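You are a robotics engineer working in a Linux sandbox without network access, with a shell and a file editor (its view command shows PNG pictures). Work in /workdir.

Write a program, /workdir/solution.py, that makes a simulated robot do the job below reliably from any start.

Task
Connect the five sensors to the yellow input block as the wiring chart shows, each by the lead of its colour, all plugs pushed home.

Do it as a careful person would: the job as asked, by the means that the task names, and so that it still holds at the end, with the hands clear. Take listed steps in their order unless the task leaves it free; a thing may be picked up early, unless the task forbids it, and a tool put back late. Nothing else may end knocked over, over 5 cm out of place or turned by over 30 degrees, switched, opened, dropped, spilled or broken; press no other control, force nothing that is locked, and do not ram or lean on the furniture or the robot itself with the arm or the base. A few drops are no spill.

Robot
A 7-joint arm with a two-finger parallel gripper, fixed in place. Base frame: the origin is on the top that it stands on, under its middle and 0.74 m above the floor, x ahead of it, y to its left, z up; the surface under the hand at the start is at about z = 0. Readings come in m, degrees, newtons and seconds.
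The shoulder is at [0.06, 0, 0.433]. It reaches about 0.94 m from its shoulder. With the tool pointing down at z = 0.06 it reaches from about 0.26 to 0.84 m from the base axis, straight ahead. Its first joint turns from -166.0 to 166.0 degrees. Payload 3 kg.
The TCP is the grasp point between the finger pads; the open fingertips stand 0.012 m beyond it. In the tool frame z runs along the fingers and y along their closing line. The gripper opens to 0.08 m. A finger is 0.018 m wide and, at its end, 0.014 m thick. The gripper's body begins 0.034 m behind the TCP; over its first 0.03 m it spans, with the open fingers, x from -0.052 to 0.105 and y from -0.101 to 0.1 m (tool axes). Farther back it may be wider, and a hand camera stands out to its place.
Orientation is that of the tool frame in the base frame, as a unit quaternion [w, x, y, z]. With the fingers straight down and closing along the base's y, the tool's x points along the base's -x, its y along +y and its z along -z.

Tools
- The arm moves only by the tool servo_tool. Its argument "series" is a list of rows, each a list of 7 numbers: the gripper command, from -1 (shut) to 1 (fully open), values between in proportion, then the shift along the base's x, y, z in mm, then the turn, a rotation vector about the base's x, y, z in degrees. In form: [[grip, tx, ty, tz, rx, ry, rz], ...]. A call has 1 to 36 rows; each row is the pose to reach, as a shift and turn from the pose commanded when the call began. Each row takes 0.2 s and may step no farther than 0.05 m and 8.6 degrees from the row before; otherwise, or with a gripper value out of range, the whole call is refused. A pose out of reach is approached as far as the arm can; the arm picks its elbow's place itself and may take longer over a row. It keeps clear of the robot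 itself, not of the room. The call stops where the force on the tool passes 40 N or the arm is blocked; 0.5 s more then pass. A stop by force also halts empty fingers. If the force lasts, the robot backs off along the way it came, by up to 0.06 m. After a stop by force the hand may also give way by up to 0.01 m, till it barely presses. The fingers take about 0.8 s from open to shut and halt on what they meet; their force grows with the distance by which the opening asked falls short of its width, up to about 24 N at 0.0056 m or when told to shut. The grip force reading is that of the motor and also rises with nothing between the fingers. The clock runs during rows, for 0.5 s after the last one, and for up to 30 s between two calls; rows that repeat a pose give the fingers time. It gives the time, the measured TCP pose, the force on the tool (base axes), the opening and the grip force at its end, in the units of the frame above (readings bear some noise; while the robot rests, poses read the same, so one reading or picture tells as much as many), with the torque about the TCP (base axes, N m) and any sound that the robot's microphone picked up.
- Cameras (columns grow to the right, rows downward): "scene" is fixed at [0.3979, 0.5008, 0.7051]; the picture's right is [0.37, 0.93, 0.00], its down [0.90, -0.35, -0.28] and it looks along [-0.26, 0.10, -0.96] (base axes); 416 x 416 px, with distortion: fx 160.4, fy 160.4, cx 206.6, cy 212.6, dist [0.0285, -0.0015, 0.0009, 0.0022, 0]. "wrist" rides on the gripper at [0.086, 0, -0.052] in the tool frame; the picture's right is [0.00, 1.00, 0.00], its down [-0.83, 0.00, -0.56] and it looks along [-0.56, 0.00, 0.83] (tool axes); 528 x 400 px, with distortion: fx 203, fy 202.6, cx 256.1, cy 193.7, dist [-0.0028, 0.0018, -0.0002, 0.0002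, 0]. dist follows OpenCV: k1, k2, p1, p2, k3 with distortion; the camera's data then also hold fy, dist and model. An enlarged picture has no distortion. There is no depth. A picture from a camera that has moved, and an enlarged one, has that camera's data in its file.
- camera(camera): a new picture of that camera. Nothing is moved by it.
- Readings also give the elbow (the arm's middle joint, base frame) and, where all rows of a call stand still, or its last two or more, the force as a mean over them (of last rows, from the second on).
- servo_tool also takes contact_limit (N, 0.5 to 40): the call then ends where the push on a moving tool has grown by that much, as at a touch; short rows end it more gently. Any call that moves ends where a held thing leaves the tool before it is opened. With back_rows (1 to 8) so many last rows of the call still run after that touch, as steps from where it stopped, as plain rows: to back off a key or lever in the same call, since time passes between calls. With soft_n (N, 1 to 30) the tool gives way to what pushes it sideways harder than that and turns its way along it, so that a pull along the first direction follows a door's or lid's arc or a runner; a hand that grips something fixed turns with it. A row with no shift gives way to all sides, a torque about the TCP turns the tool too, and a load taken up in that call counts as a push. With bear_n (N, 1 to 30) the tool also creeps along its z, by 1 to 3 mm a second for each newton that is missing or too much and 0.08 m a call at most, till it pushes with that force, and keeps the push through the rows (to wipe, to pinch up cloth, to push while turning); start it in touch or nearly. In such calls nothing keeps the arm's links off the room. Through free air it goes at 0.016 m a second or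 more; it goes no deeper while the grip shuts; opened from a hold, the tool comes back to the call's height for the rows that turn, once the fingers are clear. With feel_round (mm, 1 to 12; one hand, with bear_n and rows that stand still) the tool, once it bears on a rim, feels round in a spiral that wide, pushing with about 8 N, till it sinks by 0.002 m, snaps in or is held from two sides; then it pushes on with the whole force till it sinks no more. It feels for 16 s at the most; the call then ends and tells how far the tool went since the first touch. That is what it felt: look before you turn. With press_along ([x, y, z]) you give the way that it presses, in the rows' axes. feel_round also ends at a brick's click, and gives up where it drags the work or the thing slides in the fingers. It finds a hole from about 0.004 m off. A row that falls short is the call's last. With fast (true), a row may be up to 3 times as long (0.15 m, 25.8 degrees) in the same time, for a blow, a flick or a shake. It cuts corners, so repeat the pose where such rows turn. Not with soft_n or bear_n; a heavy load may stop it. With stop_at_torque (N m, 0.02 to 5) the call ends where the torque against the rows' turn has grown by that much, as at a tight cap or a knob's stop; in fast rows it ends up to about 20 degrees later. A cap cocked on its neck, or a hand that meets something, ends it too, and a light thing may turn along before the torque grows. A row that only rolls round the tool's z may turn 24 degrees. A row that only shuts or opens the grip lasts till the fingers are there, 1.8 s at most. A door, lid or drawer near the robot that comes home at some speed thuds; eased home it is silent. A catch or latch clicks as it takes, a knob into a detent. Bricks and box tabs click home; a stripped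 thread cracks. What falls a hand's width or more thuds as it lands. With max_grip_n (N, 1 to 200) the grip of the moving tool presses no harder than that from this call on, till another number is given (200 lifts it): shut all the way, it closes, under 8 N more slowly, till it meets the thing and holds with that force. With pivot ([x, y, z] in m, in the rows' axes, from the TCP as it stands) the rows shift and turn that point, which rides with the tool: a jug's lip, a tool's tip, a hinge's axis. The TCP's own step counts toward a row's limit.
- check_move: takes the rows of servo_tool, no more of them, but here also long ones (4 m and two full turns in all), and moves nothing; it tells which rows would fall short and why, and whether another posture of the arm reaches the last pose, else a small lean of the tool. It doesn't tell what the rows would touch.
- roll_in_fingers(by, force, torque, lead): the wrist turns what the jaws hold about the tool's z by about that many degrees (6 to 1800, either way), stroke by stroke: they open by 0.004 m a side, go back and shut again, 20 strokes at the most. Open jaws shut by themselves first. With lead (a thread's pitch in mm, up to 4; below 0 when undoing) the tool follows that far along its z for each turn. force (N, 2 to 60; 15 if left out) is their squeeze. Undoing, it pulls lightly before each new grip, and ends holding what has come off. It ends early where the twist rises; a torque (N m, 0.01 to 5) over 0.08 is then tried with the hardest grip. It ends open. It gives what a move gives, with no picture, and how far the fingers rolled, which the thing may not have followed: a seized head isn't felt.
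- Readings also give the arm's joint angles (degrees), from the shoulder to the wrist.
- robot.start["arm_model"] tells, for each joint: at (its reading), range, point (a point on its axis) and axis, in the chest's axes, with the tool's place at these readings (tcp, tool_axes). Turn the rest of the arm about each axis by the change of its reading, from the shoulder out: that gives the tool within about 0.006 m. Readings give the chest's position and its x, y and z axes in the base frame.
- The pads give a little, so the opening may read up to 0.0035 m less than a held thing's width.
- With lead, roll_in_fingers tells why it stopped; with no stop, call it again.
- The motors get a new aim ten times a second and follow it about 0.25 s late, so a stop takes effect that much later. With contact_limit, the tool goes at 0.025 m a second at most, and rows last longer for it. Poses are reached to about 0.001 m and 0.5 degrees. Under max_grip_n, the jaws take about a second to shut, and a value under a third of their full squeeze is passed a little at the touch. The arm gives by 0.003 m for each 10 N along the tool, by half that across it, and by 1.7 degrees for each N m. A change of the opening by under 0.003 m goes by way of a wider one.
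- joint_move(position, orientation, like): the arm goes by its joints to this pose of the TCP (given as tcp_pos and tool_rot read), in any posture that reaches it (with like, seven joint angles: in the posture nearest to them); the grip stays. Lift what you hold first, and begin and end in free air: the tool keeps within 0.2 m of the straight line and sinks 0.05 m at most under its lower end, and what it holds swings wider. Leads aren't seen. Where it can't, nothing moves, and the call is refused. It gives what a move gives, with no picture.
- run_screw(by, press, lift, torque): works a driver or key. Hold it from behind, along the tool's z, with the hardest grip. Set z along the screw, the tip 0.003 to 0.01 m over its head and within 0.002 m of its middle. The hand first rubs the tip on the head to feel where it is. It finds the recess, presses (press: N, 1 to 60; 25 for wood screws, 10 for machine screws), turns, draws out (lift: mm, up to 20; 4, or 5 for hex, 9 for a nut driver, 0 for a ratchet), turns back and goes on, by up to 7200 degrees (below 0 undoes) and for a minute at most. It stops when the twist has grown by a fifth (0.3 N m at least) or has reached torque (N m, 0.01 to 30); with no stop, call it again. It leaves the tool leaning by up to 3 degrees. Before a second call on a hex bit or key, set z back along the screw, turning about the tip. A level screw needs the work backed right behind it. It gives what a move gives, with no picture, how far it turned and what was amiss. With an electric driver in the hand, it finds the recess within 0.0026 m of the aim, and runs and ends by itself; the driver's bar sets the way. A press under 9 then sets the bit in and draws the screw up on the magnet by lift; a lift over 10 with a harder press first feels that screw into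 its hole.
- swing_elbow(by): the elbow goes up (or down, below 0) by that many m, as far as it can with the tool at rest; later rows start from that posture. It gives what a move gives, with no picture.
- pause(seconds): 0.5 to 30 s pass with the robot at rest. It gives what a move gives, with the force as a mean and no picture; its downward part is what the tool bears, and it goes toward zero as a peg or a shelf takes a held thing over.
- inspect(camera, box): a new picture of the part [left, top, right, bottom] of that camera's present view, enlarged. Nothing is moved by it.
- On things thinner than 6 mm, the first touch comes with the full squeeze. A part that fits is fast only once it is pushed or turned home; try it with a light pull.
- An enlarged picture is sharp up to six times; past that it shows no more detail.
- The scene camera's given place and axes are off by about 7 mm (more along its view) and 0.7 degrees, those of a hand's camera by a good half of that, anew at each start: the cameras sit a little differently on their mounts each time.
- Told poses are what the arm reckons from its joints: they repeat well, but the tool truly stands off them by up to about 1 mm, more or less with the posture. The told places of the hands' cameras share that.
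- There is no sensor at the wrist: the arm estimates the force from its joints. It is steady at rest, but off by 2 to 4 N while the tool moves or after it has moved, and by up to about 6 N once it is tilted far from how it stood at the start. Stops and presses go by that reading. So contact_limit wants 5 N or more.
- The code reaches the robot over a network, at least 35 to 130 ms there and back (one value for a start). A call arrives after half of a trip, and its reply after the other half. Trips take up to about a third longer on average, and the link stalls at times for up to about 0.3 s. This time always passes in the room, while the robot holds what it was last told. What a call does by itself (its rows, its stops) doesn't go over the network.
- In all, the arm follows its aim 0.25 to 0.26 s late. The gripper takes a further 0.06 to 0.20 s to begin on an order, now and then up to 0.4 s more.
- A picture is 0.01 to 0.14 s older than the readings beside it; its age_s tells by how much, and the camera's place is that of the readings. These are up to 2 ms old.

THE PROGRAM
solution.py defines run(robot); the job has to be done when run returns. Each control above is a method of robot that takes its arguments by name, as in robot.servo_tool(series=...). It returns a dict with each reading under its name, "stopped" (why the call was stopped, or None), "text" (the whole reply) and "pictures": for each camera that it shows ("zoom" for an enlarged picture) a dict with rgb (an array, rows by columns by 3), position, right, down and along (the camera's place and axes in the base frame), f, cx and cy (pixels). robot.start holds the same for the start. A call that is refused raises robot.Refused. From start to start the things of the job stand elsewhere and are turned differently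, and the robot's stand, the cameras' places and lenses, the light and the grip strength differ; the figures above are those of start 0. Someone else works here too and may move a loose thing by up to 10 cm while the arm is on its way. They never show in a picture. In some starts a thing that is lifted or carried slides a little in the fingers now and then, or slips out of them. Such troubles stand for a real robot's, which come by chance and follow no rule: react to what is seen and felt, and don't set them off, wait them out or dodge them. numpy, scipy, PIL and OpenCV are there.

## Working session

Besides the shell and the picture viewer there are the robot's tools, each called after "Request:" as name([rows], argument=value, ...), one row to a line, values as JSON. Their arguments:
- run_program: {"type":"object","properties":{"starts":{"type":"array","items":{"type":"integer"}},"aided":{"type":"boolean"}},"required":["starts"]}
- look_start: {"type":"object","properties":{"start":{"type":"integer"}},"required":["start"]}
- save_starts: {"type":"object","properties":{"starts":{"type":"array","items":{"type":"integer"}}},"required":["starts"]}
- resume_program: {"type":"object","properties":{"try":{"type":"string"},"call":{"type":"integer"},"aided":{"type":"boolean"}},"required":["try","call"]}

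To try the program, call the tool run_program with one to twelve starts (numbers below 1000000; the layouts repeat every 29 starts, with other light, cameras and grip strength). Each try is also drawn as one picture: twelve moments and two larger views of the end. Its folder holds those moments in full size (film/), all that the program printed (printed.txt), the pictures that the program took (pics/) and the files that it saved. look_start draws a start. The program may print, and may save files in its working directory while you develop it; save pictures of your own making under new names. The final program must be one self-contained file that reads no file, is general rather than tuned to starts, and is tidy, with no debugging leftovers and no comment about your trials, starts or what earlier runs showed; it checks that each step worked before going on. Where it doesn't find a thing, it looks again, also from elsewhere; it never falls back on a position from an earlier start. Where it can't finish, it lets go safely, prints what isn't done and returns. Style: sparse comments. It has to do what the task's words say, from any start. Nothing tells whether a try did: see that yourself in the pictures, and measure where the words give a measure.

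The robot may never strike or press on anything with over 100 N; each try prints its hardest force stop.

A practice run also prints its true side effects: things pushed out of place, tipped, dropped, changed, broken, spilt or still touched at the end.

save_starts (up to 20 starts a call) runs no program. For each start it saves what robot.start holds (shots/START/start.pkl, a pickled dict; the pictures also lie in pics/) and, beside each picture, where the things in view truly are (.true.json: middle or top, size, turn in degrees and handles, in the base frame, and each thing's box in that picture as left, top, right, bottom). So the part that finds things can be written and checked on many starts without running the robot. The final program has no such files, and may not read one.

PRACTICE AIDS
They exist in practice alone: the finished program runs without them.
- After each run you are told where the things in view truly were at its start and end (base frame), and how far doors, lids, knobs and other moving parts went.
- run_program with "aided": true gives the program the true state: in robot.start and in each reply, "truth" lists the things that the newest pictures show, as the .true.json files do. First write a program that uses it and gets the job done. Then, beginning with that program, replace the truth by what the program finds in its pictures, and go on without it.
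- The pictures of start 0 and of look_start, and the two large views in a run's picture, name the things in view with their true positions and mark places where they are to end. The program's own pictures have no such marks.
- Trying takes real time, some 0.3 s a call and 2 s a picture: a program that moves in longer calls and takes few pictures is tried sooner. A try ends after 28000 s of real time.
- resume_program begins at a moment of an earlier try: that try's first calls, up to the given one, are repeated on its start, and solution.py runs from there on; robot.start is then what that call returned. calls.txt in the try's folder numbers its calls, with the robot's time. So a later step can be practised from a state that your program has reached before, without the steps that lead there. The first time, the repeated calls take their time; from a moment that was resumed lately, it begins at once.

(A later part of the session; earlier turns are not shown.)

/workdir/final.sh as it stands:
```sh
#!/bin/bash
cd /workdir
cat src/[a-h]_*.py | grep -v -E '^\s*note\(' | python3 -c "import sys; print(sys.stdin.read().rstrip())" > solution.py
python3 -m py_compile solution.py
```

View /workdir/tmp/a.png

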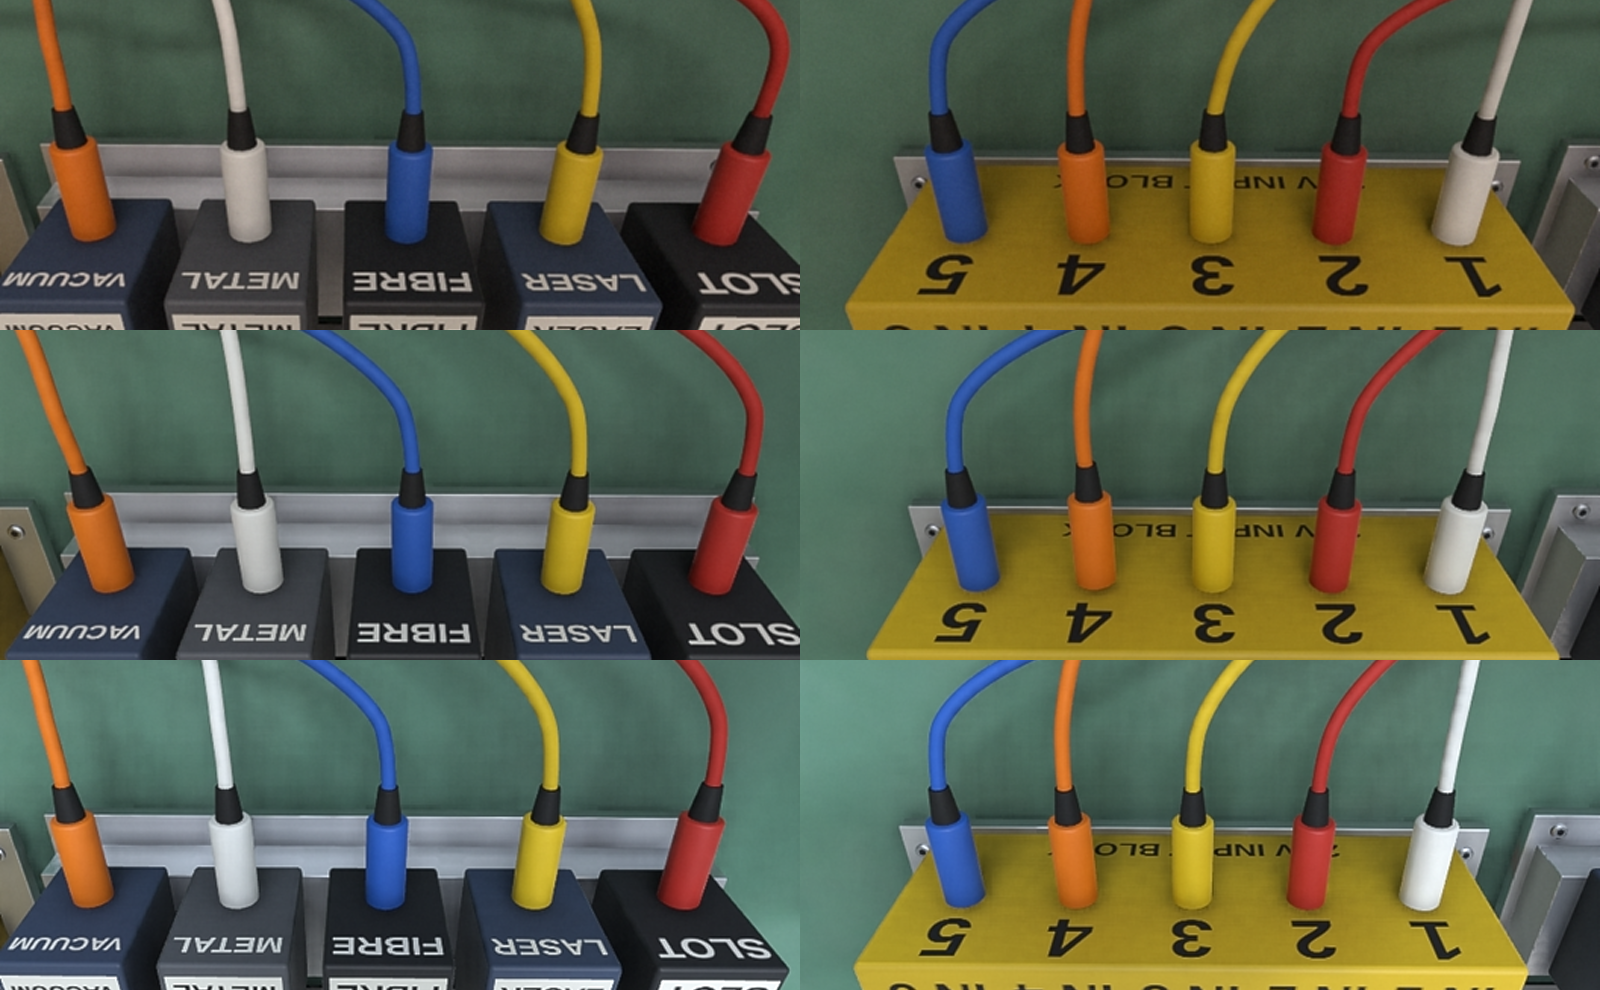

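```bash
cd /workdir && ./final.sh && python3 tmp/unused.py; grep -n -E "\bnote\b|pickle|open\(|truth" solution.py; awk 'length>124{print FILENAME": "FNR": "length}' solution.py; python3 -m pyflakes solution.py 2>&1 | head; wc -l solution.py; md5sum solution.py; cp solution.py old/final_060.py; grep -n "#" solution.py | cut -c1-170
```

```text
1043:    def open(self):
python3.13: No module named pyflakes
1616 solution.py
76990d4f5e9cc09c021cede7195a8b3c  solution.py
14:# Sizes of the parts, in m.
318:    # The sockets face the open bench; the chart stands behind.
407:    sockets: np.ndarray  # the five sensors' from the left, then the five inputs'
408:    fronts: list  # a square-on view of each row
431:    # row, the camera's offset along it, distance and height, the hand's turn and tilt
619:    at: np.ndarray  # (u, d) of the body's middle
620:    angle: float  # where the pin points: 0 is at the rig, 90 to the left
622:    path: np.ndarray = None  # the cable, from the boot on
842:        excess = max(len(path) - int(CABLE_LENGTH / STEP), 0) // 2  # where it ran on over the plugs
848:NEAR_BASE = 0.245  # from the shoulder's axis; nearer, the hand has to lean away from the robot
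855:    at: np.ndarray  # (u, d) between the pads
861:    shift: float = 0.0  # on a plug: how far ahead of the body's middle
862:    index: int = 0  # on a cable: which point of its path
863:    gap: float = 0.001  # of the fingertips over the bench
949:            gap = -0.004 - 0.3 * overhang  # past the edge a cable sags
1000:    # The body's front edge, the boot's two ends: their places on the plug, and what changes there.
1027:HANGING_Z = 0.47  # of the TCP, for a lead held by one plug to hang clear of the bench
1030:PLUG_WIDTHS, CABLE_WIDTHS = (0.0092, 0.0122), (0.0008, 0.0048)  # as the gripper reads them
1037:    sockets: tuple  # the sensor's and the input's
1049:    middle: np.ndarray  # of the held plug's body, in the tool's frame
1050:    level: float  # the tool's tilt at which the plug lies level
1063:    lift: float = 0.0  # high enough to carry the plug; zero to trail it over the bench
1064:    ahead: np.ndarray = None  # toward that plug
1158:                merit -= (self.sag(lead) / 0.1) ** 3  # the loop ends up twisted
1226:            cramped = plan.polar(lead.path)[0].max() < NEAR_BASE + 0.01  # hard to draw out once a loop hangs over it
1249:        self.balks = dict.fromkeys(COLOURS, 0)  # failures in a row since the lead was last moved
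1304:        if to_lift and arm.flipped:  # near the base the wrist may turn over, and then the hand cannot rise far
1326:            for _ in range(2):  # the joints' friction leaves the hand a little short of its aim
1425:        if hook is not None:  # pull along the bench and inward, so that the hooked lead cannot topple over its edge
1560:        # Seen from above, a plug that droops seems to stand out; one that has been pressed on is allowed that.
```

```bash
cd /workdir && sed -n '/^def is_green/,/^HANGING_Z/p' solution.py | head -420
```

```text
def is_green(rgb):
    hue, sat, value = to_hsv(rgb)
    return (hue > 105) & (hue < 190) & (sat > 0.12) & (value > 0.12)


class Frame:
    """Coordinates at the rig: u along its face to the right, d out from the face, z up."""

    def __init__(self, origin, yaw):
        self.origin, self.yaw = np.array([origin[0], origin[1], 0.0]), yaw
        self.axes = np.array([heading(yaw - 90), -heading(yaw), UP])

    def point(self, u, d, z):
        return self.origin + np.stack(np.broadcast_arrays(u, d, z), -1) @ self.axes

    def local(self, points):
        return (np.asarray(points) - self.origin) @ self.axes.T

    def box(self, u, d, z):
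        return np.array([self.point(*corner) for corner in itertools.product(u, d, z)])


def block_outline(view, frame):
    length, depth, height = BLOCK
    corners = view.project(frame.box((-length / 2, length / 2), (-depth / 2, depth / 2), (0.005, height)))
    return cv2.convexHull(corners.astype(np.float32))


def find_block(view):
    """The frame of the yellow block's face if the block is wholly in the picture, else None."""
    rgb = view.rgb.astype(np.float32) / 255
    mask = cv2.morphologyEx(has_hue(rgb, 'yellow').astype(np.uint8), cv2.MORPH_CLOSE, np.ones((3, 3)))
    mask = cv2.morphologyEx(ndimage.binary_fill_holes(mask).astype(np.uint8), cv2.MORPH_OPEN, np.ones((5, 5)))
    best, best_overlap = None, 0.8
    for contour in cv2.findContours(mask, cv2.RETR_EXTERNAL, cv2.CHAIN_APPROX_NONE)[0]:
        if cv2.contourArea(contour) < 400 or (view.rays(contour[:, 0])[:, 2] > -0.2).any():
            continue
        hull = cv2.convexHull(contour.astype(np.float32))
        area = cv2.contourArea(hull)

        def misfit(x):
            outline = block_outline(view, Frame(x[:2] / 1000, x[2]))
            common = cv2.intersectConvexConvex(outline, hull)[0]
            return 1 - common / (area + cv2.contourArea(outline) - common)

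        spread = view.on_plane(contour[:, 0], UP, UP * 0.05)[:, :2]
        long_side = np.linalg.svd(spread - spread.mean(0), full_matrices=False)[2][0]
        first = np.array([*spread.mean(0) * 1000, bearing(long_side) + 90])
        fit = minimize(misfit, first, method='Nelder-Mead',
                       options={'initial_simplex': np.vstack([first, first + 8 * np.eye(3)]), 'xatol': 0.1})
        if 1 - fit.fun > best_overlap:
            best, best_overlap = fit.x, 1 - fit.fun
    if best is None:
        return None
    # The sockets face the open bench; the chart stands behind.
    sides = [Frame(best[:2] / 1000 - heading(yaw)[:2] * BLOCK[1] / 2, yaw) for yaw in (best[2], best[2] + 180)]
    u, d = np.meshgrid(np.arange(-0.3, 0.05, 0.005), np.arange(0.03, 0.2, 0.005))
    green = []
    for side in sides:
        colours, seen = view.sample(side.point(u, d, 0))
        green.append((is_green(colours) & seen).mean())
    return sides[int(np.argmax(green))] if max(green) > max(0.4, 1.5 * min(green)) else None


def ring_response(view, frame, u, z, cell):
    """How much each point of a grid on the face looks like the middle of a socket."""
    colours, seen = view.sample(frame.point(u, 0, z))
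    radius = np.hypot(*np.mgrid[-0.005:0.00501:cell, -0.005:0.00501:cell])
    ring = np.exp(-0.5 * ((radius - 0.0032) / 0.0004) ** 2)
    disk = (radius < 0.0029).astype(float)
    response = 0
    for image, pattern in ((colours.min(-1), ring), (colours.max(-1), -disk)):
        pattern = ((pattern - pattern.mean()) / np.linalg.norm(pattern - pattern.mean())).astype(np.float32)
        image = np.log(image + 0.05)
        mean = cv2.blur(image, pattern.shape)
        spread = np.sqrt(np.maximum(cv2.blur(image * image, pattern.shape) - mean * mean, 0) + 0.05 ** 2)
        response = response + cv2.filter2D(image, -1, pattern) / (spread * len(pattern))
    return np.where(seen, response, 0)


def peak_offset(values):
    curve = values[0] - 2 * values[1] + values[2]
    return float(np.clip((values[0] - values[2]) / (2 * curve), -0.5, 0.5)) if curve < 0 else 0.0


def find_sockets(view, frame, pitch, slack):
    """Pixels of the five sockets in a row that is expected about the frame's origin, or None."""
    cell = 0.00025
    us = np.arange(-2.2 * pitch - slack - 0.005, 2.2 * pitch + slack + 0.005, cell)
    zs = np.arange(SOCKET_Z - 0.022, SOCKET_Z + 0.022, cell)
    response = ring_response(view, frame, *np.meshgrid(us, zs), cell)
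    near = ndimage.maximum_filter(response, 9)
    steps = np.arange(-2, 3)
    rows, columns = np.meshgrid(np.arange(36, len(zs) - 36, 2),
                                np.flatnonzero(np.abs(us) <= slack)[::2], indexing='ij')
    best = (0, None, None)
    for scale, slope in itertools.product(np.arange(0.904, 1.097, 0.012), np.arange(-0.06, 0.061, 0.012)):
        r = rows[..., None] + np.round(steps * pitch * slope / cell).astype(int)
        c = columns[..., None] + np.round(steps * pitch * scale / cell).astype(int)
        score = near[r, c].mean(-1) + near[r, c].min(-1)
        at = np.unravel_index(score.argmax(), score.shape)
        if score[at] > best[0]:
            best = (score[at], r[at], c[at])
    if best[0] < 1.15:
        return None
    found = []
    for r, c in zip(*best[1:]):
        dr, dc = np.unravel_index(response[r - 5:r + 6, c - 5:c + 6].argmax(), (11, 11))
        r, c = r + dr - 5, c + dc - 5
        found.append(frame.point(us[c] + cell * peak_offset(response[r, c - 1:c + 2]), 0,
                                 zs[r] + cell * peak_offset(response[r - 1:r + 2, c])))
    return view.project(np.array(found))


def socket_row(x):
    """Five sockets from (x, y, z, yaw, pitch) of their row."""
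    return x[:3] + np.arange(-2, 3)[:, None] * x[4] * heading(x[3] - 90)


def adjust(rows, sightings):
    """Fit both socket rows and the camera mount's error to all sightings."""
    prior = np.concatenate([np.ravel(rows), np.zeros(6)])
    trust = np.array([0.05, 0.05, 0.0004, 5, 0.00005] * 2 + [0.003] * 3 + [0.007] * 3)
    prior[[2, 7, 4, 9]] = SOCKET_Z, SOCKET_Z, SENSOR_PITCH, INPUT_PITCH

    def residuals(step):
        x = prior + step * trust
        misses = [step]
        for view, row, pixels in sightings:
            view.correct(x[10:])
            sockets = socket_row(x[5 * row:5 * row + 5])
            reach = np.linalg.norm(sockets - view.position, axis=1, keepdims=True)
            misses.append(((view.project(sockets) - pixels) * reach / view.f).ravel() / 0.0003)
        return np.concatenate(misses)

    fit = least_squares(residuals, np.zeros(16), loss='soft_l1', f_scale=2.0)
    x = prior + fit.x * trust
    return x[:10].reshape(2, 5), x[10:], float(np.sqrt(np.mean(residuals(fit.x)[16:] ** 2)) * 0.0003)


@dataclass
class Rig:
    frame: Frame
    sockets: np.ndarray  # the five sensors' from the left, then the five inputs'
    fronts: list  # a square-on view of each row


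def search_block(arm, eye):
    """Look round on the spot, then from nearer the base: the room is not known yet."""
    first = arm.angles[0]
    spot = np.array([*arm.aim[:2], max(arm.aim[2], 0.39)])
    arm.move(spot, opening=0.08, hold=1)
    nearer = np.array([*(spot[:2] * min(1, 0.36 / np.linalg.norm(spot[:2]))), 0.47])
    for position, turn in itertools.product((spot, nearer), (0, 45, 90, 135, -45, -90)):
        if turn or position is nearer:
            arm.move(position, (first + turn, 0, 0), hold=1)
        frame = find_block(eye.look())
        if frame is not None:
            return frame
    raise Stuck('the input block was not found')


def measure_rig(arm, eye, frame):
    """Find the sockets and, by seeing them from several sides, the camera mount's error; None where that fails."""
    rows = np.array([[*frame.point(u, 0, SOCKET_Z), frame.yaw, pitch]
                     for u, pitch in ((-0.24, SENSOR_PITCH), (0.0, INPUT_PITCH))])
    sightings, fronts = [], [None, None]
    # row, the camera's offset along it, distance and height, the hand's turn and tilt
    stations = [(1, -0.02, 0.24, 0.15, 0, 28), (0, 0.05, 0.26, 0.15, 0, 28), (0, 0.16, 0.20, 0.17, 40, 10),
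                (0, 0.03, 0.14, 0.20, -15, 0), (1, -0.14, 0.17, 0.18, -45, 8), (1, 0.0, 0.13, 0.19, 0, 0),
                (1, 0.10, 0.19, 0.17, 35, 10)]
    spares = [(row, 0.0, d, z, 0, 20) for d, z in ((0.22, 0.16), (0.28, 0.19)) for row in (1, 0)]
    for number, (row, along, d, z, turn, tilt) in enumerate(stations + spares):
        counts = [sum(s[1] == k for s in sightings) for k in (0, 1)]
        if number >= len(stations) and counts[row] >= 3:
            continue
        own = Frame(rows[row, :2], rows[row, 3])
        slack = 0.010 if counts[row] else 0.035
        arm.move(*eye.tool_place(own.point(along, d, z), (own.yaw + turn, tilt, 0)), hold=1)
        half = 2 * rows[row, 4] + slack + 0.01
        view = eye.look(own.box((-half, half), (0,), (0.02, 0.08)))
        pixels = find_sockets(view, own, rows[row, 4], slack)
        if pixels is None:
            continue
        sightings.append((view, row, pixels))
        if fronts[row] is None:
            fronts[row] = view
        rows, eye.error, spread = adjust(rows, sightings)
        if fronts[0] is None:
            rows[0, :4] = *Frame(rows[1, :2], rows[1, 3]).point(-0.24, 0, SOCKET_Z), rows[1, 3]
    if min(sum(s[1] == k for s in sightings) for k in (0, 1)) < 2 or spread > 0.001:
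        return None
    sockets = np.vstack([socket_row(row) for row in rows])
    return Rig(Frame(sockets[[4, 5]].mean(0), bearing(sockets[-1] - sockets[0]) + 90), sockets, fronts)


def survey(arm, eye):
    frame = search_block(arm, eye)
    for u, d, z in ((-0.05, 0.16, 0.36), (0.0, 0.12, 0.30), (-0.1, 0.2, 0.30)):
        arm.travel((frame.point(u, d, z), (frame.yaw, 10, 0)), hold=1)
        frame = find_block(eye.look()) or frame
        rig = measure_rig(arm, eye, frame)
        if rig is not None:
            return rig
        eye.error = np.zeros(6)
    raise Stuck('the sockets were not found')


def lettering(ink, cell, heights, last_only=False):
    """The part of an ink image that its letters fill, at a fixed size; None if there are none."""
    ink = cv2.GaussianBlur(ink.astype(np.float32), (0, 0), 0.8)
    ground, full = np.percentile(ink, (30, 98))
    ink = (ink - ground) / max(full - ground, 0.03)
    stats = cv2.connectedComponentsWithStats((ink > 0.5).astype(np.uint8))[2][1:]
    letters = [(x, y, x + w, y + h) for x, y, w, h, _ in stats
               if heights[0] < h * cell < heights[1] and min(x, y) > 0 and x + w < ink.shape[1] and y + h < ink.shape[0]]
    if not letters:
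        return None
    letters = np.array(sorted(letters)[-1:] if last_only else letters)
    (left, top), (right, bottom) = letters[:, :2].min(0), letters[:, 2:].max(0)
    size = (20 if last_only else 80, 20)
    shape = cv2.resize(np.clip(ink[top:bottom, left:right], 0, 1), size, interpolation=cv2.INTER_AREA)
    shape = cv2.GaussianBlur(shape, (0, 0), 1.2)
    shape -= shape.mean()
    return shape / (np.linalg.norm(shape) + 1e-9)


def read_labels(rig):
    """The names on the sensors and the numbers on the block, socket by socket."""
    cell, labels = 0.00025, []
    for number, socket in enumerate(rig.sockets):
        is_input = number >= 5
        half, low = (0.014, 0.005) if is_input else (0.0185, 0.009)
        along, up = np.meshgrid(np.arange(-half, half, cell), np.arange(0.0305, low, -cell))
        points = socket + along[..., None] * rig.frame.axes[0] + up[..., None] * UP
        grey = rig.fronts[is_input].sample(points)[0][..., :2].mean(-1)
        labels.append(lettering(-grey, cell, (0.009, 0.022), True) if is_input else lettering(grey, cell, (0.003, 0.011)))
    return labels[:5], labels[5:]


def pair_up(printed, labels):
    """For each printed word, the label that reads the same; None if that is in doubt."""
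    if any(shape is None for shape in printed + labels):
        return None
    likeness = np.array([[(a * b).sum() for b in labels] for a in printed])
    order = linear_sum_assignment(-likeness)[1]
    own = likeness[range(5), order]
    swapped = likeness[:, order] + likeness[:, order].T - own[:, None] - own[None, :]
    return order if own.min() > 0.4 and swapped[~np.eye(5, dtype=bool)].max() < -0.15 else None


def chart_rows(rgb, cell):
    """For each colour, the middle of its bar in the flattened chart; and half a bar as a vector."""
    bars, halves = {}, []
    for colour in HUES:
        contours = cv2.findContours(has_hue(rgb, colour).astype(np.uint8), cv2.RETR_EXTERNAL, cv2.CHAIN_APPROX_NONE)[0]
        for middle, size, angle in map(cv2.minAreaRect, contours):
            if 0.12 < max(size) * cell < 0.26 and 0.003 < min(size) * cell < 0.014:
                direction = heading(angle if size[0] > size[1] else angle + 90)[:2]
                bars[colour] = np.array(middle)
                halves.append(direction * np.sign(direction[0]) * max(size) / 2)
    if len(bars) != 4 or len(halves) != 4:
        return None
    half = np.median(halves, axis=0)
    known = np.array(sorted(bars.values(), key=lambda middle: middle[1]))
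    gaps = np.diff(known, axis=0)
    wide = gaps[:, 1].argmax()
    if gaps[wide, 1] > 1.5 * gaps[:, 1].min():
        bars['white'] = known[wide] + gaps[wide] / 2
        return bars, half

    def outlined(middle):
        along, across = np.meshgrid(np.linspace(-0.95, 0.95, 80), np.arange(-0.008, 0.008, cell) / cell)
        strip = ndimage.map_coordinates(rgb.mean(-1), [middle[1] + along * half[1] + across, middle[0] + along * half[0]])
        return np.diff(np.median(strip, axis=1)).std()

    bars['white'] = max((known[0] - gaps[0], known[-1] + gaps[-1]), key=outlined)
    return bars, half


def read_chart(view, rig, labels):
    """For each colour, its (sensor, input) sockets, and the paper's colour; None if it cannot be read."""
    cell = 0.0005
    u, z = np.meshgrid(np.arange(-0.36, 0.36, cell), np.arange(0.31, 0.03, -cell))
    rgb, seen = view.sample(rig.frame.point(u, -0.09 - 0.2 * z, z))
    rgb[~seen] = 0
    rows = chart_rows(rgb, cell)
    if rows is None:
        return None
    bars, half = rows
    right, scale = half / np.linalg.norm(half), np.linalg.norm(half)
    up = np.array([right[1], -right[0]])

    def strip(middle, start, end):
        along, across = np.meshgrid(np.arange(start * scale, end * scale), np.arange(0.29 * scale, -0.10 * scale, -1))
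        at = (middle + along[..., None] * right + across[..., None] * up).astype(np.float32)
        return cv2.remap(rgb, at[..., 0], at[..., 1], cv2.INTER_LINEAR)

    names = [strip(bars[colour], -2.6, -1.05) for colour in COLOURS]
    numbers = [strip(bars[colour], 1.05, 1.9) for colour in COLOURS]
    sensors = pair_up([lettering(-s.mean(-1), cell, (0.008, 0.026)) for s in names], labels[0])
    inputs = pair_up([lettering(-s.mean(-1), cell, (0.008, 0.026), True) for s in numbers], labels[1])
    if sensors is None or inputs is None:
        return None
    paper = np.median(np.concatenate(numbers).reshape(-1, 3), axis=0)
    return {colour: (int(a), int(b) + 5) for colour, a, b in zip(COLOURS, sensors, inputs)}, paper


def learn_wiring(arm, eye, rig):
    frame = rig.frame
    for attempt, (u, d, z) in enumerate([(0, 0.20, 0.34), (0.08, 0.17, 0.35), (-0.06, 0.24, 0.36), (0, 0.15, 0.33)]):
        if attempt:
            for row, sockets in enumerate((rig.sockets[:5], rig.sockets[5:])):
                middle = frame.local(sockets[2])[0]
                camera = frame.point(middle + 0.03, 0.25 - 0.015 * attempt, 0.14)
                arm.move(*eye.tool_place(camera, (frame.yaw, 28, 0)), hold=1)
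                rig.fronts[row] = eye.look(frame.box((middle - 0.115, middle + 0.115), (0,), (0.03, 0.08)))
        arm.move(*eye.tool_place(frame.point(u, d, z), (frame.yaw, 35, 0)), hold=1)
        width = 0.34 if attempt else 0.25
        reading = read_chart(eye.look(frame.box((-width, width), (-0.12,), (0.05, 0.28))), rig, read_labels(rig))
        if reading is not None:
            wiring, paper = reading
            eye.gain = (paper.mean() / paper).astype(np.float32)
            return wiring
    raise Stuck('the chart could not be read')


UNSEEN, OTHER, BENCH, FIRST_COLOUR = range(4)


def classify(rgb, seen):
    """Label each pixel of a white-balanced picture, judging light and dark by the bench nearby."""
    green = (is_green(rgb) & seen).astype(np.float32)
    if green.sum() < 200:
        return np.where(seen, OTHER, UNSEEN), rgb
    usual = np.median(rgb[green > 0], axis=0)
    green *= np.abs(np.log(rgb[..., 1] / usual[1] + 1e-3)) < 0.6
    size = rgb.shape[1::-1]
    weighted = np.dstack([rgb * green[..., None], green])
    small = cv2.resize(weighted, (size[0] // 4, size[1] // 4), interpolation=cv2.INTER_AREA)
    small = cv2.resize(cv2.GaussianBlur(small, (0, 0), 5), size)
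    bench = (small[..., :3] + 0.02 * usual) / (small[..., 3:] + 0.02)
    ratio = rgb / bench
    level = ratio.mean(-1)
    labels = np.full(seen.shape, OTHER)
    labels[(np.ptp(ratio, axis=-1) < 0.02 + 0.14 * level) & (level > 0.36) & (level < 1.22)] = BENCH
    for colour in HUES:
        labels[has_hue(rgb, colour, 0.38) & (ratio.max(-1) > 1.0)] = FIRST_COLOUR + COLOURS.index(colour)
    labels[(to_hsv(rgb)[1] < 0.14) & (ratio[..., 0] > 1.45) & (level > 1.27)] = FIRST_COLOUR + COLOURS.index('white')
    return np.where(seen, labels, UNSEEN), ratio


@dataclass
class Plug:
    colour: str
    at: np.ndarray  # (u, d) of the body's middle
    angle: float  # where the pin points: 0 is at the rig, 90 to the left
    score: float = 0.0
    path: np.ndarray = None  # the cable, from the boot on

    @property
    def ahead(self):
        return pointing(self.angle)

    @property
    def tail(self):
        return self.at - self.ahead * (BODY_LENGTH / 2 + BOOT_LENGTH)


def pointing(angle):
    return -np.stack([np.sin(np.radians(angle)), np.cos(np.radians(angle))], -1)


def angle_of(direction):
    return np.degrees(np.arctan2(-direction[..., 0], -direction[..., 1]))


def patch(along, across, step=0.001):
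    """Points that fill a rectangle, as (along, across)."""
    axes = [np.linspace(*span, max(2, int(round((span[1] - span[0]) / step)) + 1)) for span in (along, across)]
    return np.stack(np.meshgrid(*axes), -1).reshape(-1, 2)


def both_sides(points):
    return np.vstack([points, points * [1, -1]])


def placed(points, at, angle):
    """A pattern of (along, across) points laid down at each given place and angle."""
    ahead, left = pointing(angle)[..., None, :], pointing(np.asarray(angle) + 90)[..., None, :]
    return np.asarray(at)[..., None, :] + points[:, :1] * ahead + points[:, 1:] * left


class Plan:
    """The bench seen from one camera position, flattened into (u, d) at the height of a lying plug."""

    def __init__(self, views, frame, gain, us, ds, cell=0.001):
        self.frame, self.cell, self.corner = frame, cell, np.array([us[0], ds[0]])
        self.camera = frame.local(views[0].position)
        u, d = np.meshgrid(np.arange(*us, cell), np.arange(*ds, cell))
        self.points = np.dstack([u, d])
        self.labels = np.full(u.shape, UNSEEN)
        self.ratio = np.zeros(u.shape + (3,), np.float32)
        depth = np.zeros(u.shape)
        for view in views:
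            rgb, seen = view.sample(frame.point(u, d, BODY_RADIUS))
            labels, ratio = classify(cv2.GaussianBlur(rgb * gain, (0, 0), 0.5), seen)
            inside = ndimage.distance_transform_cdt(np.pad(seen, 1))[1:-1, 1:-1]
            better = inside > depth
            self.labels[better], self.ratio[better], depth[better] = labels[better], ratio[better], inside[better]
        self.raw = self.labels.copy()
        self.labels[self.shadow(RIG_SPAN, (-0.06, 0.009), (0, 0.006))] = OTHER
        self.labels[self.shadow(RIG_SPAN, (-0.2, 0.002), (0, 0.078))] = OTHER
        share = (self.labels == BENCH).sum(1) / np.maximum((self.labels != UNSEEN).sum(1), 1)
        self.edge = d[np.flatnonzero(np.append(True, share[1:] > 0.15))[-1], 0]
        leads = ndimage.binary_dilation(self.labels >= FIRST_COLOUR)
        things = ndimage.binary_opening((self.labels != BENCH) & (d < self.edge - 0.003), np.ones((2, 2)))
        self.taken = leads | things | (self.labels == UNSEEN)
        disk = cv2.getStructuringElement(cv2.MORPH_ELLIPSE, (int(0.009 / cell) | 1,) * 2)
        thick = ndimage.binary_dilation(ndimage.binary_opening(self.taken, disk), iterations=int(0.002 / cell))
```

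Request:
run_program(starts=[204,206,208,210,212,213,214,217,218,220,221,224])

```text
start 204: the program ran to its end; ended at 462 s after 383 calls; force stops 0; side effects: none; picture: runs/060_start204/film.png
truly, at the start (base frame, m): red lead middle [0.452, 0.408, 0.005]; red plug middle [0.35, 0.437, 0.006], turned 56.0 degrees; red plug middle [0.348, 0.471, 0.006], turned 66.0 degrees; yellow lead middle [0.251, 0.119, 0.002]; blue lead middle [0.482, 0.435, 0.002]; blue plug middle [0.398, 0.516, 0.006], turned 41.0 degrees; blue plug middle [0.432, 0.539, 0.006], turned 36.0 degrees; white lead middle [0.397, 0.289, 0.002]; white plug middle [0.334, 0.386, 0.006], turned 43.0 degrees; orange lead middle [0.329, 0.268, 0.002]
truly, at the end (base frame, m): red lead middle [0.27, 0.355, 0.021]; red plug middle [0.113, 0.305, 0.045], turned 46.0 degrees; red plug middle [0.321, 0.513, 0.045], turned 44.0 degrees; yellow lead middle [0.301, 0.382, 0.022]; yellow plug middle [0.144, 0.336, 0.045], turned 45.0 degrees; yellow plug middle [0.346, 0.538, 0.045], turned 45.0 degrees; blue lead middle [0.335, 0.429, 0.027]; blue plug middle [0.176, 0.368, 0.045], turned 45.0 degrees; blue plug middle [0.395, 0.587, 0.045], turned 45.0 degrees; white lead middle [0.327, 0.366, 0.02]; white plug middle [0.208, 0.4, 0.045], turned 45.0 degrees; white plug middle [0.296, 0.488, 0.045], turned 45.0 degrees; orange lead middle [0.376, 0.422, 0.023]; orange plug middle [0.24, 0.432, 0.045], turned 45.0 degrees; orange plug middle [0.371, 0.563, 0.045], turned 45.0 degrees; wiring chart middle [0.166, 0.575, 0.145], turned 45.0 degrees
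All five leads are connected and all ten plugs are home.

start 206: the program ran to its end; ended at 492 s after 364 calls; force stops 0; side effects: none; picture: runs/060_start206/film.png
truly, at the start (base frame, m): red lead middle [0.534, -0.006, 0.002]; red plug middle [0.508, 0.112, 0.006], turned 10.0 degrees; red plug middle [0.547, 0.102, 0.006], turned 3.0 degrees; yellow lead middle [0.3, 0.026, 0.002]; blue lead middle [0.613, 0.022, 0.002]; blue plug middle [0.6, 0.135, 0.006], turned -4.0 degrees; blue plug middle [0.642, 0.135, 0.006], turned -6.0 degrees; white lead middle [0.452, -0.013, 0.002]; white plug middle [0.423, 0.1, 0.006], turned 4.0 degrees; white plug middle [0.465, 0.102, 0.006], turned 4.0 degrees; orange lead middle [0.368, 0.023, 0.002]; orange plug middle [0.345, 0.136, 0.006], turned 1.0 degrees; orange plug middle [0.387, 0.137, 0.006], turned 1.0 degrees; wiring chart middle [0.45, 0.332, 0.145], turned 0.0 degrees
truly, at the end (base frame, m): red lead middle [0.392, 0.109, 0.024]; red plug middle [0.245, 0.186, 0.045], turned 0.0 degrees; red plug middle [0.54, 0.186, 0.045], turned 0.0 degrees; yellow lead middle [0.433, 0.108, 0.021]; yellow plug middle [0.29, 0.186, 0.045], turned 0.0 degrees; yellow plug middle [0.575, 0.186, 0.045], turned -1.0 degrees; blue lead middle [0.49, 0.118, 0.024]; blue plug middle [0.335, 0.186, 0.045], turned 1.0 degrees; blue plug middle [0.645, 0.186, 0.045], turned 0.0 degrees; white lead middle [0.448, 0.078, 0.028]; white plug middle [0.505, 0.186, 0.045], turned -180.0 degrees; white plug middle [0.38, 0.186, 0.045], turned 0.0 degrees; orange lead middle [0.517, 0.084, 0.022]; orange plug middle [0.425, 0.186, 0.045], turned 0.0 degrees; orange plug middle [0.61, 0.186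, 0.045], turned 0.0 degrees; wiring chart middle [0.45, 0.332, 0.145], turned 0.0 degrees
All five leads are connected and all ten plugs are home.

start 208: the program ran to its end; ended at 445 s after 341 calls; force stops 0; side effects: none; picture: runs/060_start208/film.png
truly, at the start (base frame, m): red lead middle [0.562, -0.023, 0.002]; red plug middle [0.53, 0.088, 0.006], turned 7.0 degrees; red plug middle [0.572, 0.093, 0.006], turned 2.0 degrees; yellow lead middle [0.246, -0.081, 0.002]; yellow plug middle [0.31, 0.015, 0.006], turned -23.0 degrees; blue lead middle [0.64, 0.023, 0.002]; blue plug middle [0.664, 0.137, 0.006], turned -24.0 degrees; blue plug middle [0.702, 0.12, 0.006], turned -24.0 degrees; white lead middle [0.448, 0.012, 0.002]; white plug middle [0.443, 0.128, 0.006], turned -8.0 degrees; white plug middle [0.485, 0.122, 0.006], turned -8.0 degrees; orange lead middle [0.393, -0.054, 0.002]; orange plug middle [0.354, 0.055, 0.006], turned 9.0 degrees; orange plug middle [0.395, 0.061, 0.006], turned 9.0 degrees
truly, at the end (base frame, m): red lead middle [0.392, 0.113, 0.029]; red plug middle [0.54, 0.186, 0.045], turned 0.0 degrees; red plug middle [0.245, 0.186, 0.045], turned 0.0 degrees; yellow lead middle [0.432, 0.108, 0.021]; yellow plug middle [0.29, 0.186, 0.045], turned 0.0 degrees; yellow plug middle [0.575, 0.186, 0.045], turned 0.0 degrees; blue lead middle [0.489, 0.117, 0.027]; blue plug middle [0.335, 0.186, 0.045], turned 0.0 degrees; blue plug middle [0.645, 0.186, 0.045], turned 0.0 degrees; white lead middle [0.441, 0.077, 0.024]; white plug middle [0.38, 0.186, 0.045], turned 0.0 degrees; white plug middle [0.505, 0.186, 0.045], turned 0.0 degrees; orange lead middle [0.516, 0.084, 0.021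]; orange plug middle [0.425, 0.186, 0.045], turned 0.0 degrees; orange plug middle [0.61, 0.186, 0.046], turned 0.0 degrees; wiring chart middle [0.45, 0.332, 0.145], turned 0.0 degrees
All five leads are connected and all ten plugs are home.

start 210: the program ran to its end; ended at 480 s after 363 calls; force stops 0; side effects: none; picture: runs/060_start210/film.png
truly, at the start (base frame, m): red lead middle [0.525, -0.003, 0.002]; red plug middle [0.527, 0.113, 0.006], turned -11.0 degrees; red plug middle [0.568, 0.104, 0.006], turned -11.0 degrees; yellow lead middle [0.239, 0.02, 0.002]; blue lead middle [0.659, 0.013, 0.002]; blue plug middle [0.667, 0.128, 0.006], turned -15.0 degrees; blue plug middle [0.708, 0.118, 0.006], turned -15.0 degrees; white lead middle [0.423, -0.021, 0.002]; white plug middle [0.424, 0.095, 0.006], turned -11.0 degrees; white plug middle [0.465, 0.087, 0.006], turned -11.0 degrees; orange lead middle [0.354, 0.018, 0.002]; orange plug middle [0.38, 0.131, 0.006], turned -3.0 degrees; wiring chart middle [0.45, 0.332, 0.145], turned 0.0 degrees
truly, at the end (base frame, m): red lead middle [0.392, 0.109, 0.024]; red plug middle [0.245, 0.186, 0.045], turned 0.0 degrees; red plug middle [0.54, 0.186, 0.045], turned 0.0 degrees; yellow lead middle [0.432, 0.107, 0.021]; yellow plug middle [0.29, 0.186, 0.045], turned 0.0 degrees; yellow plug middle [0.575, 0.186, 0.045], turned 0.0 degrees; blue lead middle [0.49, 0.116, 0.027]; blue plug middle [0.335, 0.186, 0.045], turned 1.0 degrees; blue plug middle [0.645, 0.186, 0.045], turned 0.0 degrees; white lead middle [0.44, 0.078, 0.021]; white plug middle [0.38, 0.186, 0.045], turned 0.0 degrees; white plug middle [0.505, 0.186, 0.045], turned 0.0 degrees; orange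 lead middle [0.515, 0.083, 0.023]; orange plug middle [0.425, 0.186, 0.045], turned 0.0 degrees; orange plug middle [0.61, 0.186, 0.045], turned 0.0 degrees; wiring chart middle [0.45, 0.332, 0.145], turned 0.0 degrees
All five leads are connected and all ten plugs are home.

start 212: the program ran to its end; ended at 458 s after 349 calls; force stops 0; side effects: none; picture: runs/060_start212/film.png
truly, at the start (base frame, m): red lead middle [0.611, -0.012, 0.002]; red plug middle [0.578, 0.099, 0.006], turned 6.0 degrees; red plug middle [0.62, 0.104, 0.006], turned 6.0 degrees; yellow lead middle [0.339, -0.007, 0.002]; yellow plug middle [0.315, 0.106, 0.006], turned 1.0 degrees; yellow plug middle [0.357, 0.107, 0.006], turned 1.0 degrees; blue lead middle [0.689, -0.011, 0.002]; blue plug middle [0.653, 0.099, 0.006], turned 8.0 degrees; blue plug middle [0.695, 0.104, 0.006], turned 8.0 degrees; white lead middle [0.543, 0.014, 0.002]; white plug middle [0.496, 0.12, 0.006], turned 13.0 degrees; white plug middle [0.537, 0.13, 0.006], turned 13.0 degrees; orange lead middle [0.463, 0.004, 0.002]; orange plug middle [0.402, 0.102, 0.006], turned 21.0 degrees; orange plug middle [0.441, 0.118, 0.006], turned 21.0 degrees
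truly, at the end (base frame, m): red lead middle [0.443, 0.109, 0.024]; red plug middle [0.295, 0.186, 0.045], turned 0.0 degrees; red plug middle [0.59, 0.186, 0.045], turned 0.0 degrees; yellow lead middle [0.482, 0.107, 0.022]; yellow plug middle [0.34, 0.186, 0.045], turned 0.0 degrees; yellow plug middle [0.625, 0.186, 0.045], turned 0.0 degrees; blue lead middle [0.54, 0.118, 0.023]; blue plug middle [0.385, 0.186, 0.045], turned 1.0 degrees; blue plug middle [0.695, 0.186, 0.045], turned 0.0 degrees; white lead middle [0.491, 0.077, 0.022]; white plug middle [0.43, 0.186, 0.045], turned 0.0 degrees; white plug middle [0.555, 0.186, 0.045], turned 0.0 degrees; orange lead middle [0.567, 0.084, 0.022]; orange plug middle [0.475, 0.186, 0.045], turned 0.0 degrees; orange plug middle [0.66, 0.186, 0.045], turned 0.0 degrees; wiring chart middle [0.5, 0.332, 0.145], turned 0.0 degrees
All five leads are connected and all ten plugs are home.

start 213: the program ran to its end; ended at 456 s after 367 calls; force stops 0; side effects: none; picture: runs/060_start213/film.png
truly, at the start (base frame, m): red lead middle [0.525, 0.031, 0.002]; red plug middle [0.52, 0.147, 0.006], turned -8.0 degrees; red plug middle [0.562, 0.14, 0.006], turned -8.0 degrees; yellow lead middle [0.245, 0.032, 0.002]; yellow plug middle [0.209, 0.142, 0.006], turned 7.0 degrees; yellow plug middle [0.251, 0.147, 0.006], turned 7.0 degrees; blue lead middle [0.75, 0.05, 0.002]; blue plug middle [0.676, 0.139, 0.006], turned 29.0 degrees; blue plug middle [0.713, 0.16, 0.006], turned 29.0 degrees; white lead middle [0.463, -0.034, 0.002]; white plug middle [0.428, 0.076, 0.006], turned 7.0 degrees; white plug middle [0.47, 0.081, 0.006], turned 7.0 degrees; orange lead middle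 [0.405, 0.024, 0.002]; orange plug middle [0.36, 0.122, 0.006], turned 27.0 degrees; orange plug middle [0.398, 0.142, 0.006], turned 27.0 degrees; wiring chart middle [0.45, 0.332, 0.145], turned 0.0 degrees
truly, at the end (base frame, m): red lead middle [0.392, 0.109, 0.024]; red plug middle [0.245, 0.186, 0.045], turned 0.0 degrees; red plug middle [0.54, 0.186, 0.045], turned 0.0 degrees; yellow lead middle [0.433, 0.108, 0.022]; yellow plug middle [0.29, 0.186, 0.045], turned 1.0 degrees; yellow plug middle [0.575, 0.186, 0.045], turned 0.0 degrees; blue lead middle [0.49, 0.117, 0.027]; blue plug middle [0.335, 0.186, 0.045], turned 0.0 degrees; blue plug middle [0.645, 0.186, 0.045], turned 0.0 degrees; white lead middle [0.443, 0.077, 0.022]; white plug middle [0.38, 0.186, 0.045], turned 0.0 degrees; white plug middle [0.505, 0.186, 0.045], turned 0.0 degrees; orange lead middle [0.508, 0.084, 0.025]; orange plug middle [0.425, 0.186, 0.045], turned 0.0 degrees; orange plug middle [0.61, 0.186, 0.045], turned 0.0 degrees; wiring chart middle [0.45, 0.332, 0.145], turned 0.0 degrees
All five leads are connected and all ten plugs are home.

start 214: the program ran to its end; ended at 426 s after 320 calls; force stops 0; side effects: none; picture: runs/060_start214/film.png
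truly, at the start (base frame, m): red lead middle [0.464, 0.367, 0.002]; red plug middle [0.374, 0.44, 0.006], turned 41.0 degrees; red plug middle [0.405, 0.467, 0.006], turned 41.0 degrees; yellow lead middle [0.342, 0.153, 0.002]; yellow plug middle [0.239, 0.206, 0.006], turned 52.0 degrees; yellow plug middle [0.264, 0.239, 0.006], turned 52.0 degrees; blue lead middle [0.523, 0.491, 0.002]; blue plug middle [0.418, 0.538, 0.006], turned 56.0 degrees; blue plug middle [0.441, 0.573, 0.006], turned 56.0 degrees; white lead middle [0.389, 0.308, 0.002]; white plug middle [0.299, 0.379, 0.006], turned 44.0 degrees; white plug middle [0.327, 0.406, 0.006], turned 41.0 degrees; orange lead middle [0.358, 0.279, 0.005]; orange plug middle [0.249, 0.311, 0.006], turned 64.0 degrees; orange plug middle [0.26, 0.342, 0.006], turned 63.0 degrees; wiring chart middle [0.155, 0.553, 0.145], turned 45.0 degrees
truly, at the end (base frame, m): red lead middle [0.272, 0.354, 0.025]; red plug middle [0.113, 0.305, 0.045], turned 45.0 degrees; red plug middle [0.321, 0.513, 0.045], turned 45.0 degrees; yellow lead middle [0.301, 0.381, 0.023]; yellow plug middle [0.145, 0.336, 0.045], turned 45.0 degrees; yellow plug middle [0.346, 0.538, 0.045], turned 45.0 degrees; blue lead middle [0.334, 0.429, 0.026]; blue plug middle [0.176, 0.368, 0.045], turned 46.0 degrees; blue plug middle [0.395, 0.587, 0.045], turned 44.0 degrees; white lead middle [0.327, 0.366, 0.022]; white plug middle [0.208, 0.4, 0.045], turned 45.0 degrees; white plug middle [0.297, 0.488, 0.045], turned 45.0 degrees; orange lead middle [0.377, 0.425, 0.022]; orange plug middle [0.24, 0.432, 0.045], turned 45.0 degrees; orange plug middle [0.371, 0.563, 0.045], turned 45.0 degrees; wiring chart middle [0.155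, 0.553, 0.145], turned 45.0 degrees
All five leads are connected and all ten plugs are home.

start 217: the program ran to its end; ended at 477 s after 349 calls; force stops 0; side effects: none; picture: runs/060_start217/film.png
truly, at the start (base frame, m): red lead middle [0.616, -0.011, 0.002]; red plug middle [0.606, 0.104, 0.006], turned -5.0 degrees; red plug middle [0.648, 0.1, 0.006], turned -5.0 degrees; yellow lead middle [0.318, -0.031, 0.002]; yellow plug middle [0.321, 0.084, 0.006], turned -12.0 degrees; yellow plug middle [0.362, 0.076, 0.006], turned -12.0 degrees; blue lead middle [0.808, -0.018, 0.002]; blue plug middle [0.73, 0.067, 0.006], turned 32.0 degrees; blue plug middle [0.766, 0.09, 0.006], turned 32.0 degrees; white lead middle [0.561, -0.073, 0.002]; white plug middle [0.52, 0.036, 0.006], turned 10.0 degrees; white plug middle [0.562, 0.043, 0.006], turned 10.0 degrees; orange lead middle [0.452, -0.027, 0.002]; orange plug middle [0.417, 0.083, 0.006], turned 7.0 degrees; orange plug middle [0.459, 0.089, 0.006], turned 7.0 degrees; wiring chart middle [0.55, 0.282, 0.145], turned 0.0 degrees
truly, at the end (base frame, m): red lead middle [0.492, 0.059, 0.022]; red plug middle [0.345, 0.136, 0.044], turned 1.0 degrees; red plug middle [0.64, 0.136, 0.045], turned 0.0 degrees; yellow lead middle [0.532, 0.057, 0.022]; yellow plug middle [0.39, 0.136, 0.045], turned 0.0 degrees; yellow plug middle [0.675, 0.136, 0.045], turned 0.0 degrees; blue lead middle [0.591, 0.068, 0.023]; blue plug middle [0.435, 0.136, 0.044], turned 1.0 degrees; blue plug middle [0.745, 0.136, 0.045], turned 0.0 degrees; white lead middle [0.541, 0.028, 0.02]; white plug middle [0.48, 0.136, 0.045], turned 0.0 degrees; white plug middle [0.605, 0.136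, 0.045], turned 0.0 degrees; orange lead middle [0.616, 0.033, 0.024]; orange plug middle [0.525, 0.136, 0.045], turned 0.0 degrees; orange plug middle [0.71, 0.136, 0.045], turned 0.0 degrees; wiring chart middle [0.55, 0.282, 0.145], turned 0.0 degrees
All five leads are connected and all ten plugs are home.

start 218: the program ran to its end; ended at 482 s after 354 calls; force stops 0; side effects: none; picture: runs/060_start218/film.png
truly, at the start (base frame, m): red lead middle [0.528, -0.011, 0.002]; red plug middle [0.503, 0.102, 0.006], turned 2.0 degrees; red plug middle [0.545, 0.104, 0.006], turned 2.0 degrees; yellow lead middle [0.294, -0.026, 0.002]; yellow plug middle [0.248, 0.08, 0.006], turned 13.0 degrees; yellow plug middle [0.289, 0.09, 0.006], turned 13.0 degrees; blue lead middle [0.759, 0.005, 0.002]; blue plug middle [0.687, 0.095, 0.006], turned 29.0 degrees; blue plug middle [0.723, 0.115, 0.006], turned 29.0 degrees; white lead middle [0.468, -0.072, 0.002]; white plug middle [0.426, 0.037, 0.006], turned 10.0 degrees; white plug middle [0.468, 0.044, 0.006], turned 10.0 degrees; orange lead middle [0.397, -0.053, 0.002]; orange plug middle [0.34, 0.047, 0.006], turned 19.0 degrees; orange plug middle [0.379, 0.061, 0.006], turned 19.0 degrees
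truly, at the end (base frame, m): red lead middle [0.392, 0.066, 0.028]; red plug middle [0.54, 0.136, 0.045], turned 0.0 degrees; red plug middle [0.245, 0.136, 0.045], turned 0.0 degrees; yellow lead middle [0.433, 0.057, 0.022]; yellow plug middle [0.29, 0.136, 0.045], turned 1.0 degrees; yellow plug middle [0.575, 0.136, 0.045], turned 0.0 degrees; blue lead middle [0.49, 0.069, 0.023]; blue plug middle [0.335, 0.136, 0.045], turned 0.0 degrees; blue plug middle [0.645, 0.136, 0.045], turned 0.0 degrees; white lead middle [0.442, 0.027, 0.023]; white plug middle [0.38, 0.136, 0.045], turned 0.0 degrees; white plug middle [0.505, 0.136, 0.045], turned 0.0 degrees; orange lead middle [0.518, 0.034, 0.022]; orange plug middle [0.425, 0.136, 0.045], turned 0.0 degrees; orange plug middle [0.61, 0.136, 0.045], turned 0.0 degrees; wiring chart middle [0.45, 0.282, 0.145], turned 0.0 degrees
All five leads are connected and all ten plugs are home.

start 220: the program ran to its end; ended at 433 s after 324 calls; force stops 0; side effects: none; picture: runs/060_start220/film.png
truly, at the start (base frame, m): red lead middle [0.651, -0.068, 0.002]; red plug middle [0.61, 0.041, 0.006], turned 12.0 degrees; red plug middle [0.65, 0.048, 0.006], turned 9.0 degrees; yellow lead middle [0.357, -0.072, 0.002]; yellow plug middle [0.365, 0.043, 0.006], turned 4.0 degrees; blue lead middle [0.696, -0.028, 0.004]; blue plug middle [0.724, 0.083, 0.006], turned -23.0 degrees; blue plug middle [0.756, 0.07, 0.006], turned -25.0 degrees; white lead middle [0.558, -0.085, 0.002]; white plug middle [0.532, 0.028, 0.006], turned 2.0 degrees; white plug middle [0.574, 0.03, 0.006], turned 2.0 degrees; orange lead middle [0.407, -0.083, 0.004]; orange plug middle [0.428, 0.03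, 0.006], turned -17.0 degrees; orange plug middle [0.464, 0.016, 0.006], turned -20.0 degrees; wiring chart middle [0.55, 0.282, 0.145], turned 0.0 degrees
truly, at the end (base frame, m): red lead middle [0.492, 0.062, 0.03]; red plug middle [0.64, 0.136, 0.045], turned 0.0 degrees; red plug middle [0.345, 0.136, 0.045], turned 180.0 degrees; yellow lead middle [0.533, 0.055, 0.026]; yellow plug middle [0.39, 0.136, 0.045], turned 0.0 degrees; yellow plug middle [0.675, 0.136, 0.045], turned 0.0 degrees; blue lead middle [0.59, 0.068, 0.023]; blue plug middle [0.435, 0.135, 0.044], turned 2.0 degrees; blue plug middle [0.745, 0.136, 0.045], turned 0.0 degrees; white lead middle [0.545, 0.028, 0.029]; white plug middle [0.605, 0.136, 0.045], turned -180.0 degrees; white plug middle [0.48, 0.136, 0.044], turned 0.0 degrees; orange lead middle [0.616, 0.034, 0.02]; orange plug middle [0.525, 0.136, 0.045], turned 0.0 degrees; orange plug middle [0.71, 0.136, 0.045], turned 0.0 degrees; wiring chart middle [0.55, 0.282, 0.145], turned 0.0 degrees
All five leads are connected and all ten plugs are home.

start 221: the program ran to its end; ended at 477 s after 368 calls; force stops 0; side effects: none; picture: runs/060_start221/film.png
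truly, at the start (base frame, m): red lead middle [0.566, 0.015, 0.002]; red plug middle [0.559, 0.13, 0.006], turned -7.0 degrees; red plug middle [0.601, 0.125, 0.006], turned -7.0 degrees; yellow lead middle [0.372, -0.025, 0.003]; yellow plug middle [0.31, 0.077, 0.006], turned 22.0 degrees; yellow plug middle [0.346, 0.082, 0.006], turned 26.0 degrees; blue lead middle [0.71, -0.001, 0.002]; blue plug middle [0.652, 0.099, 0.006], turned 20.0 degrees; blue plug middle [0.692, 0.113, 0.006], turned 20.0 degrees; white lead middle [0.45, 0.007, 0.005]; white plug middle [0.476, 0.125, 0.006], turned -21.0 degrees; white plug middle [0.505, 0.101, 0.006], turned -14.0 degrees; orange lead middle [0.389, 0.025, 0.006]; orange plug middle [0.387, 0.132, 0.007], turned -173.0 degrees; orange plug middle [0.421, 0.136, 0.006], turned 159.0 degrees
truly, at the end (base frame, m): red lead middle [0.442, 0.11, 0.022]; red plug middle [0.295, 0.186, 0.045], turned 0.0 degrees; red plug middle [0.59, 0.186, 0.045], turned 0.0 degrees; yellow lead middle [0.482, 0.107, 0.024]; yellow plug middle [0.34, 0.186, 0.045], turned 0.0 degrees; yellow plug middle [0.625, 0.186, 0.045], turned 0.0 degrees; blue lead middle [0.54, 0.116, 0.027]; blue plug middle [0.385, 0.186, 0.045], turned 0.0 degrees; blue plug middle [0.695, 0.186, 0.045], turned 0.0 degrees; white lead middle [0.491, 0.078, 0.021]; white plug middle [0.43, 0.186, 0.045], turned 0.0 degrees; white plug middle [0.555, 0.186, 0.045], turned 0.0 degrees; orange lead middle [0.567, 0.084, 0.027]; orange plug middle [0.66, 0.186, 0.045], turned -180.0 degrees; orange plug middle [0.475, 0.186, 0.045], turned -180.0 degrees; wiring chart middle [0.507, 0.334, 0.145], turned 1.0 degrees
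All five leads are connected and all ten plugs are home.

start 224: the program ran to its end; ended at 545 s after 427 calls; force stops 0; side effects: none; picture: runs/060_start224/film.png
truly, at the start (base frame, m): red lead middle [0.431, 0.36, 0.002]; red plug middle [0.345, 0.438, 0.006], turned 37.0 degrees; red plug middle [0.378, 0.463, 0.006], turned 37.0 degrees; yellow lead middle [0.287, 0.195, 0.002]; yellow plug middle [0.187, 0.256, 0.006], turned 53.0 degrees; yellow plug middle [0.209, 0.276, 0.006], turned 55.0 degrees; blue lead middle [0.514, 0.421, 0.002]; blue plug middle [0.444, 0.513, 0.006], turned 27.0 degrees; blue plug middle [0.482, 0.532, 0.006], turned 27.0 degrees; white lead middle [0.374, 0.32, 0.002]; white plug middle [0.277, 0.384, 0.006], turned 46.0 degrees; white plug middle [0.306, 0.414, 0.006], turned 46.0 degrees; orange lead middle [0.299, 0.234, 0.006]; orange plug middle [0.239, 0.322, 0.007], turned -133.0 degrees; orange plug middle [0.249, 0.338, 0.006], turned -159.0 degrees; wiring chart middle [0.155, 0.553, 0.145], turned 45.0 degrees
truly, at the end (base frame, m): red lead middle [0.27, 0.354, 0.022]; red plug middle [0.113, 0.305, 0.045], turned 45.0 degrees; red plug middle [0.321, 0.513, 0.045], turned 44.0 degrees; yellow lead middle [0.301, 0.381, 0.024]; yellow plug middle [0.145, 0.336, 0.045], turned 45.0 degrees; yellow plug middle [0.346, 0.538, 0.045], turned 45.0 degrees; blue lead middle [0.334, 0.428, 0.025]; blue plug middle [0.176, 0.368, 0.045], turned 45.0 degrees; blue plug middle [0.395, 0.587, 0.045], turned 43.0 degrees; white lead middle [0.328, 0.367, 0.022]; white plug middle [0.208, 0.4, 0.045], turned 45.0 degrees; white plug middle [0.297, 0.488, 0.045], turned 45.0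 degrees; orange lead middle [0.375, 0.423, 0.026]; orange plug middle [0.371, 0.563, 0.045], turned -135.0 degrees; orange plug middle [0.24, 0.432, 0.045], turned -135.0 degrees; wiring chart middle [0.155, 0.553, 0.145], turned 45.0 degrees
All five leads are connected and all ten plugs are home.
```

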